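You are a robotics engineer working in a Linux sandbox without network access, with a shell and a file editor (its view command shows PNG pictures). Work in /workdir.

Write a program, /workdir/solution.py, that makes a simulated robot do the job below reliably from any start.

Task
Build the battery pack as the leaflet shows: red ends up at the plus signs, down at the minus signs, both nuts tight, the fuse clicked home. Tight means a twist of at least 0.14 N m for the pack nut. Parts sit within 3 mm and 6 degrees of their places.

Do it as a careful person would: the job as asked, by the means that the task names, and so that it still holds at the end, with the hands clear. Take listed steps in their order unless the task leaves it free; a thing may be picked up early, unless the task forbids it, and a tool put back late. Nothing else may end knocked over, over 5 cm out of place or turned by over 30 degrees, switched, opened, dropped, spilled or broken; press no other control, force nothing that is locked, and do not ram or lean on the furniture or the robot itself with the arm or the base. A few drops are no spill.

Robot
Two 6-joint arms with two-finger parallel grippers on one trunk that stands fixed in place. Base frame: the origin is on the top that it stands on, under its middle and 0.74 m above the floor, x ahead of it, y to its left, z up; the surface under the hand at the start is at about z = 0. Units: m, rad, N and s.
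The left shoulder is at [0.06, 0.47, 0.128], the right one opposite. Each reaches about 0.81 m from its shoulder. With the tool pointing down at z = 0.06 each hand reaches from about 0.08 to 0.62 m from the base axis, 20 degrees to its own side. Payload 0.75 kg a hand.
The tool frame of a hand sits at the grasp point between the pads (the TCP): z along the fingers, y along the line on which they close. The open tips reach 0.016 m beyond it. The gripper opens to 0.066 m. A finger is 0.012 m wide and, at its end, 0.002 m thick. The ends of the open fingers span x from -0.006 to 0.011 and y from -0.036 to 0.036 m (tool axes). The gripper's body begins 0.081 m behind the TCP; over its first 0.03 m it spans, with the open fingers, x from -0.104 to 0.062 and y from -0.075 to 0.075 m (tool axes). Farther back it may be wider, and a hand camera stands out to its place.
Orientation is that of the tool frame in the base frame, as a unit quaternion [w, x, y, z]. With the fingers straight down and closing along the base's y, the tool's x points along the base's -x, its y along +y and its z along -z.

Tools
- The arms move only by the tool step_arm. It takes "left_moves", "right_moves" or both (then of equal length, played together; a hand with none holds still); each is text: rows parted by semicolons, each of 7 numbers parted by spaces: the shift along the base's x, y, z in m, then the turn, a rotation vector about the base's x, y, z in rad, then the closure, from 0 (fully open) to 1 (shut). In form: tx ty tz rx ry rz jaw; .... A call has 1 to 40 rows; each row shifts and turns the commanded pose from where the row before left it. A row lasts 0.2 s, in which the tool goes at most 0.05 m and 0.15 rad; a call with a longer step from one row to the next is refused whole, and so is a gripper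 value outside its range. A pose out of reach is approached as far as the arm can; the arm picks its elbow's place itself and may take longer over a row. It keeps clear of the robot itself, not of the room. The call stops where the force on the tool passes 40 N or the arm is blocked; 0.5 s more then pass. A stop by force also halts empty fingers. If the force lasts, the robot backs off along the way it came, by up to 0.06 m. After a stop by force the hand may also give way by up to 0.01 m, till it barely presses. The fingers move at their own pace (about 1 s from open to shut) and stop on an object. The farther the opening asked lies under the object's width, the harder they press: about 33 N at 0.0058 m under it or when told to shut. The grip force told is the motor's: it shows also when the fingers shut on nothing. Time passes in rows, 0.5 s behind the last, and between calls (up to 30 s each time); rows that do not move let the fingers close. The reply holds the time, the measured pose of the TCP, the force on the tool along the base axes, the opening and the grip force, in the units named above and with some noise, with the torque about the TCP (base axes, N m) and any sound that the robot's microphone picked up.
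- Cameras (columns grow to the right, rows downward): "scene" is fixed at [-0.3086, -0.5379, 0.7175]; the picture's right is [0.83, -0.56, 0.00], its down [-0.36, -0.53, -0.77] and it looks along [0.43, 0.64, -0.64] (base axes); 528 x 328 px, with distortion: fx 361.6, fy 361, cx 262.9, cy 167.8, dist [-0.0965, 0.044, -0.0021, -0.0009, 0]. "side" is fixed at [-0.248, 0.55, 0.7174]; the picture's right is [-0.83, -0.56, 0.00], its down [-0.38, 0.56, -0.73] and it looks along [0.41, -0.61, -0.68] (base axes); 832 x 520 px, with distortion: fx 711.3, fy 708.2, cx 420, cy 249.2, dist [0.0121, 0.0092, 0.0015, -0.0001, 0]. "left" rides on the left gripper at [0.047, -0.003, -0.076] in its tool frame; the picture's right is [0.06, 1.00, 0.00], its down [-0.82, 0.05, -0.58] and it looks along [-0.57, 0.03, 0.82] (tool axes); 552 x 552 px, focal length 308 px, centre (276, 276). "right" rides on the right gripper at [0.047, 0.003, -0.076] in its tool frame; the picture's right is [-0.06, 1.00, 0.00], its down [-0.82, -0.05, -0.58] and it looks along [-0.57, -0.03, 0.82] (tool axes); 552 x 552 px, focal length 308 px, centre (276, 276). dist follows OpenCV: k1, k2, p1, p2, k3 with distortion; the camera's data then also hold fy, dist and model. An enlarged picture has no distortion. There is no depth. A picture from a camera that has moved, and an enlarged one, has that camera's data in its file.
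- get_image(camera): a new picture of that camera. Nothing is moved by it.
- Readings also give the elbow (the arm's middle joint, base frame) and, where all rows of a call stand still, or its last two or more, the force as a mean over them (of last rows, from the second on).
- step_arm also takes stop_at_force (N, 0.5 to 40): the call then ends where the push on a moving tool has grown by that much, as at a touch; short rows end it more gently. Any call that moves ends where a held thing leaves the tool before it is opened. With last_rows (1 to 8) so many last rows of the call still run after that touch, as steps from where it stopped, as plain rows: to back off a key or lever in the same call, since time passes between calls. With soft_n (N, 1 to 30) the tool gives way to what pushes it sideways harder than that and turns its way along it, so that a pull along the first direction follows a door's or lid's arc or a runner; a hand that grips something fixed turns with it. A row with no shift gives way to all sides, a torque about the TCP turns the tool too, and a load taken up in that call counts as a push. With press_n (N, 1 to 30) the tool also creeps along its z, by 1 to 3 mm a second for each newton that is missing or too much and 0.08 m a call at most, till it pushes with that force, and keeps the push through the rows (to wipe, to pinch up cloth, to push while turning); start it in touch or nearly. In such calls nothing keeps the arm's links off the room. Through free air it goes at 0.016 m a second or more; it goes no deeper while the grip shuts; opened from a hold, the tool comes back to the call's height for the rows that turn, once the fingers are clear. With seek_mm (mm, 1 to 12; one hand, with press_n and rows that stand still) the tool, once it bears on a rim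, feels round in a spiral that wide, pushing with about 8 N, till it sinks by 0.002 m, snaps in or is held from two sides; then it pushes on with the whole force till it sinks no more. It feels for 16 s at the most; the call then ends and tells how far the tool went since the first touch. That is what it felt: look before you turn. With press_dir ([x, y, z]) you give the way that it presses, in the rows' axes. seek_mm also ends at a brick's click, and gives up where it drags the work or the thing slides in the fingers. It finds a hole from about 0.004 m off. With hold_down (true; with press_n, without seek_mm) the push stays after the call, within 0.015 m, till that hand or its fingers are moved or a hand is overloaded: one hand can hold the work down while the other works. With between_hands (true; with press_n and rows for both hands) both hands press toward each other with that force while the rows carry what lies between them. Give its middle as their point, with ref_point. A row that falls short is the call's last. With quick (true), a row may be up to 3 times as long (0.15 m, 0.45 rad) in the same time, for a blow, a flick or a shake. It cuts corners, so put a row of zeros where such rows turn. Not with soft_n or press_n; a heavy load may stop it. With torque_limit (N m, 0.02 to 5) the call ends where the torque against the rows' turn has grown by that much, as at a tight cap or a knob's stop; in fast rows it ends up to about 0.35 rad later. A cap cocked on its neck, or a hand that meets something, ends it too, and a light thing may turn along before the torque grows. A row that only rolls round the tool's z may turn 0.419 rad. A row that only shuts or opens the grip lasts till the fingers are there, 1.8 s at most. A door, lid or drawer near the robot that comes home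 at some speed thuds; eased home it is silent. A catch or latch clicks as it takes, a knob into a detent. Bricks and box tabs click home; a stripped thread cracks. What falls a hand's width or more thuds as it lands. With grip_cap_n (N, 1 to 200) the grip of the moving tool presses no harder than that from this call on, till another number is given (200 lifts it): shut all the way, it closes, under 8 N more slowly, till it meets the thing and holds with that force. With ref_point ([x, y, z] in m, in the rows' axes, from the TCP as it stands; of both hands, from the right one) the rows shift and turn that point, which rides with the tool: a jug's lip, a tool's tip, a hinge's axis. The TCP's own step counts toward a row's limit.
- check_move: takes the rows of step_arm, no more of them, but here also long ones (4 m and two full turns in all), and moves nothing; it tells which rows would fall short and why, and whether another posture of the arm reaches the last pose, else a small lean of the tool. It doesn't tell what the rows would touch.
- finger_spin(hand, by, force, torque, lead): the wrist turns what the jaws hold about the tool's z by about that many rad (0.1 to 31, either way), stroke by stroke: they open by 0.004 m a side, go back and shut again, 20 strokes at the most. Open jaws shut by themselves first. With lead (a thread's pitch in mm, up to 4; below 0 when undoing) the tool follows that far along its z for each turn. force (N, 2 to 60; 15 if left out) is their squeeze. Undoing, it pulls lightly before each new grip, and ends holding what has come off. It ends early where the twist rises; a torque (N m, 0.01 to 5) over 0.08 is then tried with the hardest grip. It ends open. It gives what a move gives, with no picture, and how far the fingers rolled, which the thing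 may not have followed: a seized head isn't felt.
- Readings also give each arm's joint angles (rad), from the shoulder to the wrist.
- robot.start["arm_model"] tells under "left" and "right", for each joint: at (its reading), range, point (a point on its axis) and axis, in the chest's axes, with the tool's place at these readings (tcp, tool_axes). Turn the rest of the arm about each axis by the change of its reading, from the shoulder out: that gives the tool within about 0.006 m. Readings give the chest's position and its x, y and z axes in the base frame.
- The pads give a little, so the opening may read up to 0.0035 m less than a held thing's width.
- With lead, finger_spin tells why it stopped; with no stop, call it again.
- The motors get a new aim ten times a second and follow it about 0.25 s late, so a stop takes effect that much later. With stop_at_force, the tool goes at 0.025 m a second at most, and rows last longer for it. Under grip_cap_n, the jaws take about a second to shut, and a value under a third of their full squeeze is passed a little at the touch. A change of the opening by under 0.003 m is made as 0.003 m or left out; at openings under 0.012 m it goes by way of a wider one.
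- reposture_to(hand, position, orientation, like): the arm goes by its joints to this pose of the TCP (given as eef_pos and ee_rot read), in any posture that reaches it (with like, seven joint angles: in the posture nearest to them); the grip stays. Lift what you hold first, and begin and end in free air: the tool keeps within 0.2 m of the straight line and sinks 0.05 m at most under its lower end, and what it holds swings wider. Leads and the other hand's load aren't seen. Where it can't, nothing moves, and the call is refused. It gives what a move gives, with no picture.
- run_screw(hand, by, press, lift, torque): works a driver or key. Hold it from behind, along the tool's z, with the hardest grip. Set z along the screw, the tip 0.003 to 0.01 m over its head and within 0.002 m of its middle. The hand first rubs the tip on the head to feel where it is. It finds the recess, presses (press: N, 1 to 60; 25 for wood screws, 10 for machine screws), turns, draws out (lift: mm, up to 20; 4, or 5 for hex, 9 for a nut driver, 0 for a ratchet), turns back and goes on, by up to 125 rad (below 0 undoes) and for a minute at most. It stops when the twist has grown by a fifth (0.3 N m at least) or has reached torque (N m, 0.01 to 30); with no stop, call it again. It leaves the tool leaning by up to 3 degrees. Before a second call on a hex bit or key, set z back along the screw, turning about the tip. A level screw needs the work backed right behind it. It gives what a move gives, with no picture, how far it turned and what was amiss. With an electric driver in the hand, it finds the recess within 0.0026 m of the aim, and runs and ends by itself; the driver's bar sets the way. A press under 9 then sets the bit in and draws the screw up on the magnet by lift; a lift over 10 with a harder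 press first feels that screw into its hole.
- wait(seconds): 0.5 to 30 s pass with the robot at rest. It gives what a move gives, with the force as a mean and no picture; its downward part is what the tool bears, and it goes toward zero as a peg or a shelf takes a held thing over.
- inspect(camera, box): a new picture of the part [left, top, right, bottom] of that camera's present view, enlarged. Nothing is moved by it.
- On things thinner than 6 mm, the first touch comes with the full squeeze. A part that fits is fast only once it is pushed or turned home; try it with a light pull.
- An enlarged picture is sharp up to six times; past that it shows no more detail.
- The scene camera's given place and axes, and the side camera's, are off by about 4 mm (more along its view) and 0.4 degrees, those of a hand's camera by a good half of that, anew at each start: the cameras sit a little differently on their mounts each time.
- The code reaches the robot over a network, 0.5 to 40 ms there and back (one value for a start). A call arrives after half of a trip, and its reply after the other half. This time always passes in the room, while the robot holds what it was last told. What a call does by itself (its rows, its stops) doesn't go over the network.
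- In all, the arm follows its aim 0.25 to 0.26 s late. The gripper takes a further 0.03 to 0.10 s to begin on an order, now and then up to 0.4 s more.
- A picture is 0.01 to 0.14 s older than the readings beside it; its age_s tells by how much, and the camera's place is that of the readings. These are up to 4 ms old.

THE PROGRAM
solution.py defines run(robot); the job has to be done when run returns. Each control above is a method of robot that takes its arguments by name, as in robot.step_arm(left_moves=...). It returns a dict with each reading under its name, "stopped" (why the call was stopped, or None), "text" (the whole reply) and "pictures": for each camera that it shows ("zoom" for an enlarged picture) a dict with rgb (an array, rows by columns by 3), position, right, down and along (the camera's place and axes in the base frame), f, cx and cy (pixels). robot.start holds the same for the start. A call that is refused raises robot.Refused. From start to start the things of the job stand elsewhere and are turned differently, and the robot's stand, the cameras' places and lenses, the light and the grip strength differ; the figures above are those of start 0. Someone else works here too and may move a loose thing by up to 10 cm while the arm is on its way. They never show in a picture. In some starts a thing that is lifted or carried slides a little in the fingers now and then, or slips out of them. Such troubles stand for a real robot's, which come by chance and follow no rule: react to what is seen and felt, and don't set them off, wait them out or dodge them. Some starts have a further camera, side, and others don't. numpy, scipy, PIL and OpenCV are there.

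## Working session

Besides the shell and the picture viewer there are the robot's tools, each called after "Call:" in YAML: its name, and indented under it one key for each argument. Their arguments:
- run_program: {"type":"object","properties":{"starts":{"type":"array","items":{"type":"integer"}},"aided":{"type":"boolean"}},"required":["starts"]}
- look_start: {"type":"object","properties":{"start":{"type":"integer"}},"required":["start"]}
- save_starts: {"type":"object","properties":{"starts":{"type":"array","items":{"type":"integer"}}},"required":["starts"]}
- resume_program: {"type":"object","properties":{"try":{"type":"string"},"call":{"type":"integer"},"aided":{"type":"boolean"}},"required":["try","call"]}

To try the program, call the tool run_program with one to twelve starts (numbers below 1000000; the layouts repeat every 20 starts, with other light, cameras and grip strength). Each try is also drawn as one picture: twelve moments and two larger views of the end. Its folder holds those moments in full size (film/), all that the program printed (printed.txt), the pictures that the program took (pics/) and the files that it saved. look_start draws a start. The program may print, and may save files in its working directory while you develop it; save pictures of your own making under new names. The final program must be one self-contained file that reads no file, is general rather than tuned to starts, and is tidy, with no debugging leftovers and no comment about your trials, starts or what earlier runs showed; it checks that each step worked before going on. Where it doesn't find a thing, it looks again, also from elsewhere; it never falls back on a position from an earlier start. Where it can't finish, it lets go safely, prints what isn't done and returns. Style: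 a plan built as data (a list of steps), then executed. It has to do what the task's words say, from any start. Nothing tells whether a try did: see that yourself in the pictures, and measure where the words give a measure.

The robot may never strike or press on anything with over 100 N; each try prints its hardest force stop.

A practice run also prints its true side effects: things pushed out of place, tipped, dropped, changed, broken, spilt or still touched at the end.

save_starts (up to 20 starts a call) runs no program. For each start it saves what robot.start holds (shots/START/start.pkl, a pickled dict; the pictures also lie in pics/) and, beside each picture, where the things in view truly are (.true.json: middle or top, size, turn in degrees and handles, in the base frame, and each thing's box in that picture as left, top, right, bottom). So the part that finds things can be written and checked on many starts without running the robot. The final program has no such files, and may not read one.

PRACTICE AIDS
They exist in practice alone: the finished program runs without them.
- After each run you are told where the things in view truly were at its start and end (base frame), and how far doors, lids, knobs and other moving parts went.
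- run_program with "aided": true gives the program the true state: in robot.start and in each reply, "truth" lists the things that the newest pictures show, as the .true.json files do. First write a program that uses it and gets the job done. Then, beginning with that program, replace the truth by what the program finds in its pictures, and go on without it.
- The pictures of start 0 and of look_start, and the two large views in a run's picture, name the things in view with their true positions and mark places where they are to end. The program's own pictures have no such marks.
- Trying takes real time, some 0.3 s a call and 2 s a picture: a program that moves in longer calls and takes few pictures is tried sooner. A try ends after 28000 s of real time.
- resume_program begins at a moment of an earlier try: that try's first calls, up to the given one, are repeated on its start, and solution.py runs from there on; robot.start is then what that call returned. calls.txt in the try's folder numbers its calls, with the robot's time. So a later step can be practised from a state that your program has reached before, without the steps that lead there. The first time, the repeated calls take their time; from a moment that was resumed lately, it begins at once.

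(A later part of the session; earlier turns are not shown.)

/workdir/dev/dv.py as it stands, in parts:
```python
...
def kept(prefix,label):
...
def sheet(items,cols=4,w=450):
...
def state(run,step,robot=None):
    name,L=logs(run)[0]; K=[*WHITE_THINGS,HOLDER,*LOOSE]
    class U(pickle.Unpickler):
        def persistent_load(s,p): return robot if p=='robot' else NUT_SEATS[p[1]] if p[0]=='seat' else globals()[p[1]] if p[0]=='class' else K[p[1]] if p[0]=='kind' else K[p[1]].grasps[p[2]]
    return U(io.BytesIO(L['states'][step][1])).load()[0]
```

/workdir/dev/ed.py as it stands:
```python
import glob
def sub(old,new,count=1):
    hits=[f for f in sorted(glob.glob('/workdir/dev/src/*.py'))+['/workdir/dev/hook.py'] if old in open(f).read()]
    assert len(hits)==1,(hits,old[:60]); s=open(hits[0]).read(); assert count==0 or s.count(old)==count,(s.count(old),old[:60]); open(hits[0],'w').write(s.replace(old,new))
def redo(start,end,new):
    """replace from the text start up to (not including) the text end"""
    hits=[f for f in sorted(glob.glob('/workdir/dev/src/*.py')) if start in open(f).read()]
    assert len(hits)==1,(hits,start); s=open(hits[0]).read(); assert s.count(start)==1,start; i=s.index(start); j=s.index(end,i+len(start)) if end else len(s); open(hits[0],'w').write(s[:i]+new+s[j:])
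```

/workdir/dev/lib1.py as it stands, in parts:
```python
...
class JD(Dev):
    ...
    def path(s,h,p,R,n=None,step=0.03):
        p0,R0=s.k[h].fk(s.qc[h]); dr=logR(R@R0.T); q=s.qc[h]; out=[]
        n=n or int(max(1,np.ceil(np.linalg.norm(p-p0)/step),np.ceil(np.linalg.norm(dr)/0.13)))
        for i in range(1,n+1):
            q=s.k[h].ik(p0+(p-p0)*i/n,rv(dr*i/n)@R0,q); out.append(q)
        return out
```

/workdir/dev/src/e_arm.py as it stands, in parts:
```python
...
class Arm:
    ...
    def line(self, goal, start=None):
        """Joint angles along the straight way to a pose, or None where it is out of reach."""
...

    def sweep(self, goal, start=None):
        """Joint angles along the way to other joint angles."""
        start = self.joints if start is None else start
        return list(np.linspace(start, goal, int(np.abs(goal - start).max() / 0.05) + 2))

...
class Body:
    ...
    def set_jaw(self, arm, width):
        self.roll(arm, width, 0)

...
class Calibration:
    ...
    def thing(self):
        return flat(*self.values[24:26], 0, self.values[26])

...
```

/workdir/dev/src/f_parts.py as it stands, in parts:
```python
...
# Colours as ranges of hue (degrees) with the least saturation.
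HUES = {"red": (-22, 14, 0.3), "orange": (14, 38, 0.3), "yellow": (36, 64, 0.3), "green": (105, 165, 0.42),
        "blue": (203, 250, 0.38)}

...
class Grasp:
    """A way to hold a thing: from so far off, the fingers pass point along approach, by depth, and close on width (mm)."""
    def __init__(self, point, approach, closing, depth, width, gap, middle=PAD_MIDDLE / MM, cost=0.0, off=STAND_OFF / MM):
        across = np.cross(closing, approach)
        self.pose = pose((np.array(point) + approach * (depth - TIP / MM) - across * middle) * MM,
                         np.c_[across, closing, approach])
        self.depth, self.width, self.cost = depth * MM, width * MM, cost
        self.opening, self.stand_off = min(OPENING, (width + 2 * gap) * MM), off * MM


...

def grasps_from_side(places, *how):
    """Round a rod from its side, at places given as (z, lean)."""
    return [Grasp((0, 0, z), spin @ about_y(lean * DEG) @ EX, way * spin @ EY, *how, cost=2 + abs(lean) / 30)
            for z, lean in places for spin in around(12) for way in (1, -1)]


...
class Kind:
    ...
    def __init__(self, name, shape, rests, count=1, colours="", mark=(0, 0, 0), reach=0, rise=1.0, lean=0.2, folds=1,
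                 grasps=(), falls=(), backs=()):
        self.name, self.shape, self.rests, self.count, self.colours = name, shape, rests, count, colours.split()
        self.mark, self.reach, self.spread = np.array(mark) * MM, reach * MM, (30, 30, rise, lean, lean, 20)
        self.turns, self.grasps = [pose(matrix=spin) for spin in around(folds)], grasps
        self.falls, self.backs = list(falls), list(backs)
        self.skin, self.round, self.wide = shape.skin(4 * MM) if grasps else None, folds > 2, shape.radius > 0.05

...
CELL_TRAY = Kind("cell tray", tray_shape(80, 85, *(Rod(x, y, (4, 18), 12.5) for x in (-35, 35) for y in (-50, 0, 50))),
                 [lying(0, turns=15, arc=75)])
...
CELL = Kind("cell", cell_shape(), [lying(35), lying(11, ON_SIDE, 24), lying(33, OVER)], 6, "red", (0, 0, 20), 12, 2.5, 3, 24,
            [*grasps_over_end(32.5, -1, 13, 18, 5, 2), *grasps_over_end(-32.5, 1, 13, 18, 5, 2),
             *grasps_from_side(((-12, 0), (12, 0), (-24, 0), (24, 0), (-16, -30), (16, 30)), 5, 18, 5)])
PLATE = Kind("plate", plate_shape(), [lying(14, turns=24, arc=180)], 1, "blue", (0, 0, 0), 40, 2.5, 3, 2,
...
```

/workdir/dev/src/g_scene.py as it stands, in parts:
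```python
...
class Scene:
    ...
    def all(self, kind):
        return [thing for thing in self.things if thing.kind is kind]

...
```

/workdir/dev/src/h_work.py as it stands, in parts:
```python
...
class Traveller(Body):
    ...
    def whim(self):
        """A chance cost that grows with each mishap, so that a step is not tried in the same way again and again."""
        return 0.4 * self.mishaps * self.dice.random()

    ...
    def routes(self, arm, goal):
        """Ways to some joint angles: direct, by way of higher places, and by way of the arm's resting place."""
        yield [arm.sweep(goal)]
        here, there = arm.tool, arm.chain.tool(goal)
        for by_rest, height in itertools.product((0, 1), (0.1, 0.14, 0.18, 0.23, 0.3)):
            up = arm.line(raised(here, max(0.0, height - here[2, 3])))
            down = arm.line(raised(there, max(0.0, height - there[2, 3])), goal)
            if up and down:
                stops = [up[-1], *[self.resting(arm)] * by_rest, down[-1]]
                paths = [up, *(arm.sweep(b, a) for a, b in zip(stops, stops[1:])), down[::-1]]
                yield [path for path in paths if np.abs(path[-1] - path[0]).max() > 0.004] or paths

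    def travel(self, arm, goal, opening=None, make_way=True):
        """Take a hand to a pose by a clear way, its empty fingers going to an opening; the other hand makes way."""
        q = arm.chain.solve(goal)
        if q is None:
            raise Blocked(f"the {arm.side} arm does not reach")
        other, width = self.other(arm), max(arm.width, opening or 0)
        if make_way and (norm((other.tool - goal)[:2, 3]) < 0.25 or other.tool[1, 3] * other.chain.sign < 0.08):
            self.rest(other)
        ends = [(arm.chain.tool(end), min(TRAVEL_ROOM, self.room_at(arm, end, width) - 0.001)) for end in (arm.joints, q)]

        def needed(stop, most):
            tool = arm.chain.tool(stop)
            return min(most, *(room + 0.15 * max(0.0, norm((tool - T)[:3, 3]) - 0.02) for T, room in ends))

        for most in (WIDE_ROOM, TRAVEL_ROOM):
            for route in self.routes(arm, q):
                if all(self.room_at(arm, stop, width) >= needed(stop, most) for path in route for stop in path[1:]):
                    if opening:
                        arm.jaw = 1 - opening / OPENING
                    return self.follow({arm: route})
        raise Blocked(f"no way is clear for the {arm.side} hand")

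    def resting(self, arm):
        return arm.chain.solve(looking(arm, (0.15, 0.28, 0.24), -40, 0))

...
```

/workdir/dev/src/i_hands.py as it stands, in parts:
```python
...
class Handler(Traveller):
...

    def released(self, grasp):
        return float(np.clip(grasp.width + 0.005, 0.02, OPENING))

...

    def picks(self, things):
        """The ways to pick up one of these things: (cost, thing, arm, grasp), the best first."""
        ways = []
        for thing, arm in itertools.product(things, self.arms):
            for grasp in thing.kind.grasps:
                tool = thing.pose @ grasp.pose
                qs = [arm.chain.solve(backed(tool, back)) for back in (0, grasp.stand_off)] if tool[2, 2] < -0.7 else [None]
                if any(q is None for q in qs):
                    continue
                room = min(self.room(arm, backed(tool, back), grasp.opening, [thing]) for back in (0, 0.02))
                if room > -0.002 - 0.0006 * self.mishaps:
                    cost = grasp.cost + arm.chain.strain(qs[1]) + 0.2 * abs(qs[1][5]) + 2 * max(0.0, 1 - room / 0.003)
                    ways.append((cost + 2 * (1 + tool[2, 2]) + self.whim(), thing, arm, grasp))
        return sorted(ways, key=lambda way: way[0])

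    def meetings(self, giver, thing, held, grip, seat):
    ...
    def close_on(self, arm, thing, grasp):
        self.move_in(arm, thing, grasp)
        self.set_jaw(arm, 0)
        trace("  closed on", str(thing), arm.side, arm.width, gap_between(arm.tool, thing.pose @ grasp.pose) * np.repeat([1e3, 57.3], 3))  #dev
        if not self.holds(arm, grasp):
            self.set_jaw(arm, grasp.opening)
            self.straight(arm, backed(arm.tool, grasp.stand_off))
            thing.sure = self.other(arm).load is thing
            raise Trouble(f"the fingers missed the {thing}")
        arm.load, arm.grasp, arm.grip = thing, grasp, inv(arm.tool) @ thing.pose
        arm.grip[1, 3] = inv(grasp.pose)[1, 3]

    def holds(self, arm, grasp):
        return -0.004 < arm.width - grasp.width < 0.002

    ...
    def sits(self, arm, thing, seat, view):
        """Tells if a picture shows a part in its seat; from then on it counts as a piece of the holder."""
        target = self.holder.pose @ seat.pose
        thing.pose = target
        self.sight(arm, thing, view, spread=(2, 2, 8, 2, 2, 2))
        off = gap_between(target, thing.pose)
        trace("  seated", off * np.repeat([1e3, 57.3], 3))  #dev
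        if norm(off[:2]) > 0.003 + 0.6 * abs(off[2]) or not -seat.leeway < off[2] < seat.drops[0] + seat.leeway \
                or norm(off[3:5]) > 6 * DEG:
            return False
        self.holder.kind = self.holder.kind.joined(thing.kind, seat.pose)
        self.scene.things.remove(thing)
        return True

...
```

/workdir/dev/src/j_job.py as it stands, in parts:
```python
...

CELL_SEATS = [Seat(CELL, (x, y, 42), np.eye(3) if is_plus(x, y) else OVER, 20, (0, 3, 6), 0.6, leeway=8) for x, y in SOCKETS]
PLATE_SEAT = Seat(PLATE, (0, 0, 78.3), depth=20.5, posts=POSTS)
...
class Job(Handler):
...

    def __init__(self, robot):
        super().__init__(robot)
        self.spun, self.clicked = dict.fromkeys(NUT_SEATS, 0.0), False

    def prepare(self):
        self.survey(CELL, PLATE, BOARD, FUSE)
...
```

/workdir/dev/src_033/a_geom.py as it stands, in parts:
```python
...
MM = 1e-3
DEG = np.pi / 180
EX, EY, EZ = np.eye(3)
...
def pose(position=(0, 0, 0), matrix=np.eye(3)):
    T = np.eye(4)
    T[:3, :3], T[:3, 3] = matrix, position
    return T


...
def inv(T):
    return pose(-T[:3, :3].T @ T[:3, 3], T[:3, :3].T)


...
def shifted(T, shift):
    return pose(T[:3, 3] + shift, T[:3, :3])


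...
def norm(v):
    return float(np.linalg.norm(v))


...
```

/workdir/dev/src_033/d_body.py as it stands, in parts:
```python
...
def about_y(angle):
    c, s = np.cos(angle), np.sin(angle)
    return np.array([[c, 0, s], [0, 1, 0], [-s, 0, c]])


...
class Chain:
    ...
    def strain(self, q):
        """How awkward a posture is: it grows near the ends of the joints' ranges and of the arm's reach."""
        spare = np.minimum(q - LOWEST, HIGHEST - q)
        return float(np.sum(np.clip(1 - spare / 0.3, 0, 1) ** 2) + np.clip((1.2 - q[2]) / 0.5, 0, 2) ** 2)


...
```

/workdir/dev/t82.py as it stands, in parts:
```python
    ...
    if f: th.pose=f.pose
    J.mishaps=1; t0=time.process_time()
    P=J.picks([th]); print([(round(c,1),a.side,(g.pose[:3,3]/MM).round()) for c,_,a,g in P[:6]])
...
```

```bash
cd /workdir/dev; cat > e24.py <<'EOF'
from ed import *
sub('''"yellow": (36, 64, 0.3), "green": (105, 165, 0.42),
        "blue": (203, 250, 0.38)}''','''"yellow": (36, 64, 0.3), "blue": (203, 250, 0.38)}''')
sub('0.003 + 0.6 * abs(off[2])','0.003 + 0.25 * abs(off[2])')
sub('0.6, leeway=8)','0.6, leeway=7)')
sub('''    def sweep(self, goal, start=None):''','''    def rise(self, start, height):
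        """Joint angles along the way up to a height: straight up or, at the end of the arm's reach, by the shoulder alone."""
        tool = self.chain.tool(start)
        lift = max(0.0, height - tool[2, 3])
        swung = start - (0, lift / norm((tool[:3, 3] - self.chain.shoulder)[:2]), 0, 0, 0, 0)
        return self.line(shifted(tool, lift * EZ), start) or self.sweep(swung, start)

    def sweep(self, goal, start=None):''')
redo('''        here, there = arm.tool, arm.chain.tool(goal)
''','''    def travel(self''','''        for by_rest, height in itertools.product((0, 1), (0.1, 0.14, 0.18, 0.23, 0.3)):
            up, down = arm.rise(arm.joints, height), arm.rise(goal, height)
            stops = [up[-1], *[self.resting(arm)] * by_rest, down[-1]]
            paths = [up, *(arm.sweep(b, a) for a, b in zip(stops, stops[1:])), down[::-1]]
            yield [path for path in paths if np.abs(path[-1] - path[0]).max() > 0.004] or paths

''')
sub('''def grasps_from_side(places, *how):
    """Round a rod from its side, at places given as (z, lean)."""
    return [Grasp((0, 0, z), spin @ about_y(lean * DEG) @ EX, way * spin @ EY, *how, cost=2 + abs(lean) / 30)
            for z, lean in places for spin in around(12) for way in (1, -1)]
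''','''def grasps_from_side(places, *how, spins=12, cost=2):
    """Round a rod from its side, at places given as (z, lean)."""
    return [Grasp((0, 0, z), spin @ about_y(lean * DEG) @ EX, way * spin @ EY, *how, cost=cost + abs(lean) / 30)
            for z, lean in places for spin in around(spins) for way in (1, -1)]
''')
sub('''(-16, -30), (16, 30)), 5, 18, 5)])''','''(-16, -30), (16, 30)), 5, 18, 5),
             *grasps_from_side(((-14, 0), (14, 0)), 2.5, 18, 3, spins=36, cost=4)])''')
sub('''                if room > -0.002 - 0.0006 * self.mishaps:
                    cost = grasp.cost + arm.chain.strain(qs[1]) + 0.2 * abs(qs[1][5]) + 2 * max(0.0, 1 - room / 0.003)
                    ways.append((cost + 2 * (1 + tool[2, 2]) + self.whim(), thing, arm, grasp))
''','''                if room > -0.002 - 0.0006 * self.mishaps:
                    cost = grasp.cost + arm.chain.strain(qs[1]) + 0.2 * abs(qs[1][5]) + 2 * max(0.0, 1 - room / 0.003)
                    cost += 2 * (1 + tool[2, 2]) + (self.hindrance(arm, thing, grasp) if thing.fallen else 0)
                    ways.append((cost + self.whim(), thing, arm, grasp))
''')
sub('''    def picks(self, things):''','''    def hindrance(self, arm, thing, grasp):
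        """A cost for what the closing fingers would catch beside a thing, and for each like grasp that has missed."""
        tool = thing.pose @ grasp.pose
        room = min(self.room(arm, tool, width, [thing]) for width in np.linspace(grasp.width, grasp.opening, 4)[:3])
        misses = sum(norm((tool - T)[:3, 3]) < 0.04 and abs(tool[:3, 1] @ T[:3, 1]) > 0.995 for T in self.missed)
        return 5 * np.clip(-room / 0.001, 0, 1) + 2 * misses

    def picks(self, things):''')
sub('''        if not self.holds(arm, grasp):
            self.set_jaw(arm, grasp.opening)
''','''        if not self.holds(arm, grasp):
            self.missed.append(thing.pose @ grasp.pose)
            self.scene.misses += [(thing.kind, thing.pose[:2, 3])] * bool(arm.width < 0.003)
            self.set_jaw(arm, grasp.opening)
''')
sub('''    def released(self, grasp):''','''    def __init__(self, robot):
        super().__init__(robot)
        self.missed = []

    def released(self, grasp):''')
EOF
python e24.py; grep -v "steer\| try\|>>" ../runs/034_start14/trace.txt | grep "examine\|closed on\|pick" | sed -n 12,22p | cut -c1-260
```

```text
[151   347]   closed on cell left 0.017 [ 0.8  -0.38 -0.11  0.45 -0.23 -0.19]
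[159   368]   closed on cell right 0.017 [ 0.84 -0.01 -1.12 -0.55  0.24 -0.56]
[181   405] pick cell left [149.79 298.46  34.46] yaw 120.002
[188   419]   closed on cell left 0.017 [-0.14  0.16  0.19 -0.01  0.21  0.04]
[207   477]   examine cell None [ 74.67 297.92  11.03] [-0.99  0.05 -0.11] [('holder', [201, 27, 47], 173.0, 0), ('k cell', [218, 351, 33], -41.0, 0), ('k cell', [176, 18, 42], 75.0, 180), ('k cell', [199, 15, 42], -74.0, 0), ('k cell', [223, 12, 42], 33.0, 18
[225   531]   examine cell 0.495 [172.19  38.01  40.48] [ 0.01 -0.04  1.  ] [('holder', [201, 27, 47], 173.0, 0), ('k cell', [218, 351, 33], -41.0, 0), ('k cell', [176, 18, 42], 75.0, 180), ('k cell', [199, 15, 42], -74.0, 0), ('k cell', [223, 12, 42], 33.0, 1
[225   531] pick cell left [218.42 350.86  34.76] yaw 120.008
[231   547]   closed on cell left 0.017 [-0.06  0.53  0.05  0.06  0.12 -0.01]
[253   579]   examine cell None [172.19  38.01  40.48] [ 0.01 -0.04  1.  ] [('holder', [201, 28, 47], 174.0, 0), ('k cell', [226, 37, 42], -35.0, 0), ('k cell', [176, 18, 42], 75.0, 180), ('k cell', [199, 16, 42], -74.0, 0), ('k cell', [223, 13, 42], 33.0, 180
[271   638]   examine cell 0.619 [148.1  226.39  11.66] [-0.01  1.   -0.01] [('holder', [201, 28, 47], 174.0, 0), ('k cell', [226, 37, 42], -35.0, 0), ('k cell', [176, 18, 42], 75.0, 180), ('k cell', [199, 16, 42], -74.0, 0), ('k cell', [223, 13, 42], 33.0, 18
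[271   638] pick cell left [148.1  226.39  11.66] yaw 90.674
```

```bash
cd /workdir/dev; grep -v "steer\| try\|>>" ../runs/034_start14/trace.txt | awk -F'[][ ]+' '$2>=271 && $2<=310' | grep "sight cell\|closed\|pick\|examine" | cut -c1-150 | head -12;  grep -v "steer\| try\|>>" ../runs/034_start14/trace.txt | grep "^\[271.*examine" | grep -o "('k cell', \[1[45][0-9], 2[0-9]*, [0-9]*\][^)]*)"; cat > t89.py <<'EOF'
from dv import *
import dv,time
dv.trace=lambda *a: None
J=state('034_start14',8); J.missed=[]; S=J.scene
th=S.all(CELL)[0]; print(len(S.all(CELL)))
v=[v for v in kept('034_start14','examine') if v.n==271][0]
tray=S.all(CELL_TRAY)[0]
for z in (11.66,9.1):
    th.pose=v.T.copy(); th.pose[2,3]=z*MM; th.sure=th.fallen=True
    print('in tray',(inv(tray.pose)@th.pose)[:3,3]/MM,(inv(tray.pose)@th.pose)[:3,2],tray.pose[:3,3]/MM)
    for J.mishaps in (1,):
        t0=time.process_time(); P=J.picks([th]); print(time.process_time()-t0,len(P))
        for c,_,a,g in P[:6]:
            T=th.pose@g.pose; print('  ',round(c,1),a.side,'depth',g.depth/MM,'approach',T[:3,2],'room',round(J.room(a,T,g.opening,[th])/MM,1),'hind',round(J.hindrance(a,th,g),1))
sheet([(v,[(CELL.shape,v.T),(tray.shape,tray.pose)])],1,552)
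EOF
python t89.py
```

```text
[271   638]   examine cell 0.619 [148.1  226.39  11.66] [-0.01  1.   -0.01] [('holder', [201, 28, 47], 174.0, 0), ('k cell', [226, 37, 42], -35.0, 0),
[271   638] pick cell left [148.1  226.39  11.66] yaw 90.674
[273   649]   sight cell 0.651 84 moved [ 0.58  2.33 -0.98  0.16  0.   -0.55] [148.69 228.72  10.68]
[277   660]   closed on cell left 0.02 [-0.71 -0.17  0.71 -0.07  0.04  0.31]
[295   714]   sight cell 0.545 67 moved [-5.85 -3.65  9.43  1.27 -1.68  0.01] [170.88  40.03  51.8 ]
[297   718]   examine cell 0.639 [148.43 227.64   6.22] [0.01 1.   0.  ] [('holder', [201, 28, 47], 174.0, 0), ('k cell', [226, 37, 42], -35.0, 0), ('
[297   718] pick cell left [148.43 227.64   6.22] yaw 89.471
[299   729]   sight cell 0.811 103 moved [-0.05  0.92  4.08 -0.53  0.    0.08] [148.38 228.57  10.3 ]
[303   739]   closed on cell left 0.02 [-0.99  0.41  0.27  0.03 -0.1   0.15]
('k cell', [149, 225, 9], 0.0, 90)
1
in tray [-91.15 -29.2   11.57] [-0.02  1.   -0.  ] [239.53 254.74   0.13]
3.288604366 60
   4.4 left depth 2.5 approach [ 0.35 -0.   -0.94] room 4.3 hind 0.0
   4.5 left depth 2.5 approach [ 0.35 -0.   -0.94] room 4.2 hind 0.0
   4.6 left depth 2.5 approach [ 0.18 -0.   -0.98] room 2.3 hind 0.0
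   4.7 left depth 2.5 approach [ 0.18 -0.   -0.98] room 2.1 hind 0.0
   5.2 left depth 2.5 approach [ 0.5   0.   -0.86] room 2.2 hind 0.0
   5.2 left depth 2.5 approach [ 0.5   0.   -0.86] room 2.1 hind 0.0
in tray [-91.15 -29.2    9.01] [-0.02  1.   -0.  ] [239.53 254.74   0.13]
2.5279830789999993 40
   5.3 left depth 2.5 approach [ 0.35 -0.   -0.94] room 1.8 hind 0.0
   5.4 left depth 2.5 approach [ 0.35 -0.   -0.94] room 1.6 hind 0.0
   6.6 left depth 2.5 approach [ 0.35 -0.   -0.94] room 1.6 hind 0.0
   6.7 left depth 2.5 approach [ 0.35 -0.   -0.94] room 1.8 hind 0.0
   6.8 left depth 2.5 approach [ 0.5   0.   -0.86] room -0.5 hind 0.0
   6.8 left depth 2.5 approach [ 0.5   0.   -0.86] room -0.3 hind 0.0
```

View /workdir/dev/t.png

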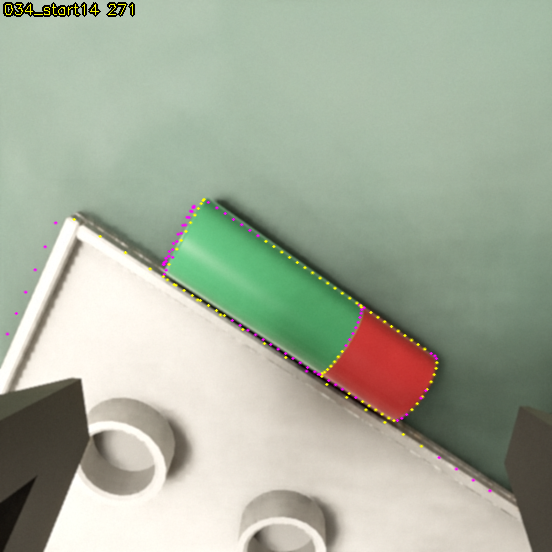

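```bash
cd /workdir/dev; python - <<'EOF'
from ed import *
sub('(14, 0)), 2.5, 18, 3, spins=36','(14, 0)), 3, 18, 3, spins=36')
EOF
python t82.py 2>&1 | cut -c1-220 | head -5; sed -i 's/J.mishaps=1;/J.mishaps=1; J.missed=[];/' t82.py; python t82.py 2>&1 | cut -c1-220; python build.py x_slip2.py last=11
```

```text
Traceback (most recent call last):
  File "/workdir/dev/t82.py", line 9, in <module>
    S.search(V,S.holder.kind); S.search(V,kind,True)
    ~~~~~~~~^^^^^^^^^^^^^^^^^
  File "<string>", line 210, in search
Traceback (most recent call last):
  File "/workdir/dev/t82.py", line 9, in <module>
    S.search(V,S.holder.kind); S.search(V,kind,True)
    ~~~~~~~~^^^^^^^^^^^^^^^^^
  File "<string>", line 210, in search
  File "<string>", line 193, in likeliest
  File "<string>", line 96, in identify
  File "<string>", line 78, in refine
  File "<string>", line 107, in snap
  File "<string>", line 60, in outline
  File "<string>", line 184, in edges
  File "<string>", line 74, in edges
AttributeError: 'Solid' object has no attribute 'glossy_back'
2419 lines
```

```bash
cd /workdir/dev; echo "Solid.glossy_back=False" >> dv.py; python t82.py 2>&1 | cut -c1-220
```

```text
033_start114 True 0.9129198300480601 [222.94 121.78   0.38] [ 0.01 -0.06 -1.  ] 10.626403369
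  near (0.7693329680865635, array([223.59, 121.9 ,   0.71]), array([ 0.01,  0.01, -1.  ]))
  near (0.7533965222942312, array([223.74, 122.38,   0.74]), array([ 0.01, -0.01, -1.  ]))
  near (0.7901470510166163, array([223.84, 122.37,   0.93]), array([ 0.01, -0.01, -1.  ]))
[(np.float64(0.8), 'left', array([ 27.,   0., -21.])), (np.float64(0.9), 'left', array([ 21.,   0., -21.])), (np.float64(3.1), 'left', array([-17.,   0., -19.])), (np.float64(3.3), 'left', array([-23.,   0., -21.])), (np
left [ 27.4   0.  -20.8] True 3.684201752
   meet 1.98 [188.85 -14.01 170.  ] [-0.42 -0.91  0.  ] [-23.4   0.    9.5] 54.0 30.04689251379941
   meet 1.99 [294.   10.3 170. ] [-0. -1.  0.] [-16.6   0.    9.5] 54.0 27.017799521642857
   meet 2.0 [145.39  20.61 138.89] [ 0.42 -0.91  0.  ] [-16.6   0.    9.5] 54.0 27.017799521642857
030_start35 True 0.8871990952021905 [244.85 -98.32  10.69] [ 0.01 -0.13 -0.99] 43.974760129
[(np.float64(9.1), 'left', array([-35.,   0., -13.])), (np.float64(9.3), 'left', array([-29.,   0., -13.])), (np.float64(9.3), 'left', array([ 35.,   0., -13.])), (np.float64(9.4), 'left', array([ 29.,   0., -13.]))]
left [-35.4   0.  -13. ] True 2.764603471000001
   meet 1.51 [273.83  11.   148.57] [-0. -1.  0.] [-3.4  1.7 18. ] 30.7 17.31425331985714
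   meet 1.73 [213.83  11.   148.57] [-0. -1.  0.] [-3.4  1.7 18. ] 30.7 17.31425331985714
   meet 1.78 [172.1   -5.43 171.7 ] [-0.42 -0.91  0.  ] [-3.4  1.7 18. ] 30.7 17.31425331985714
```

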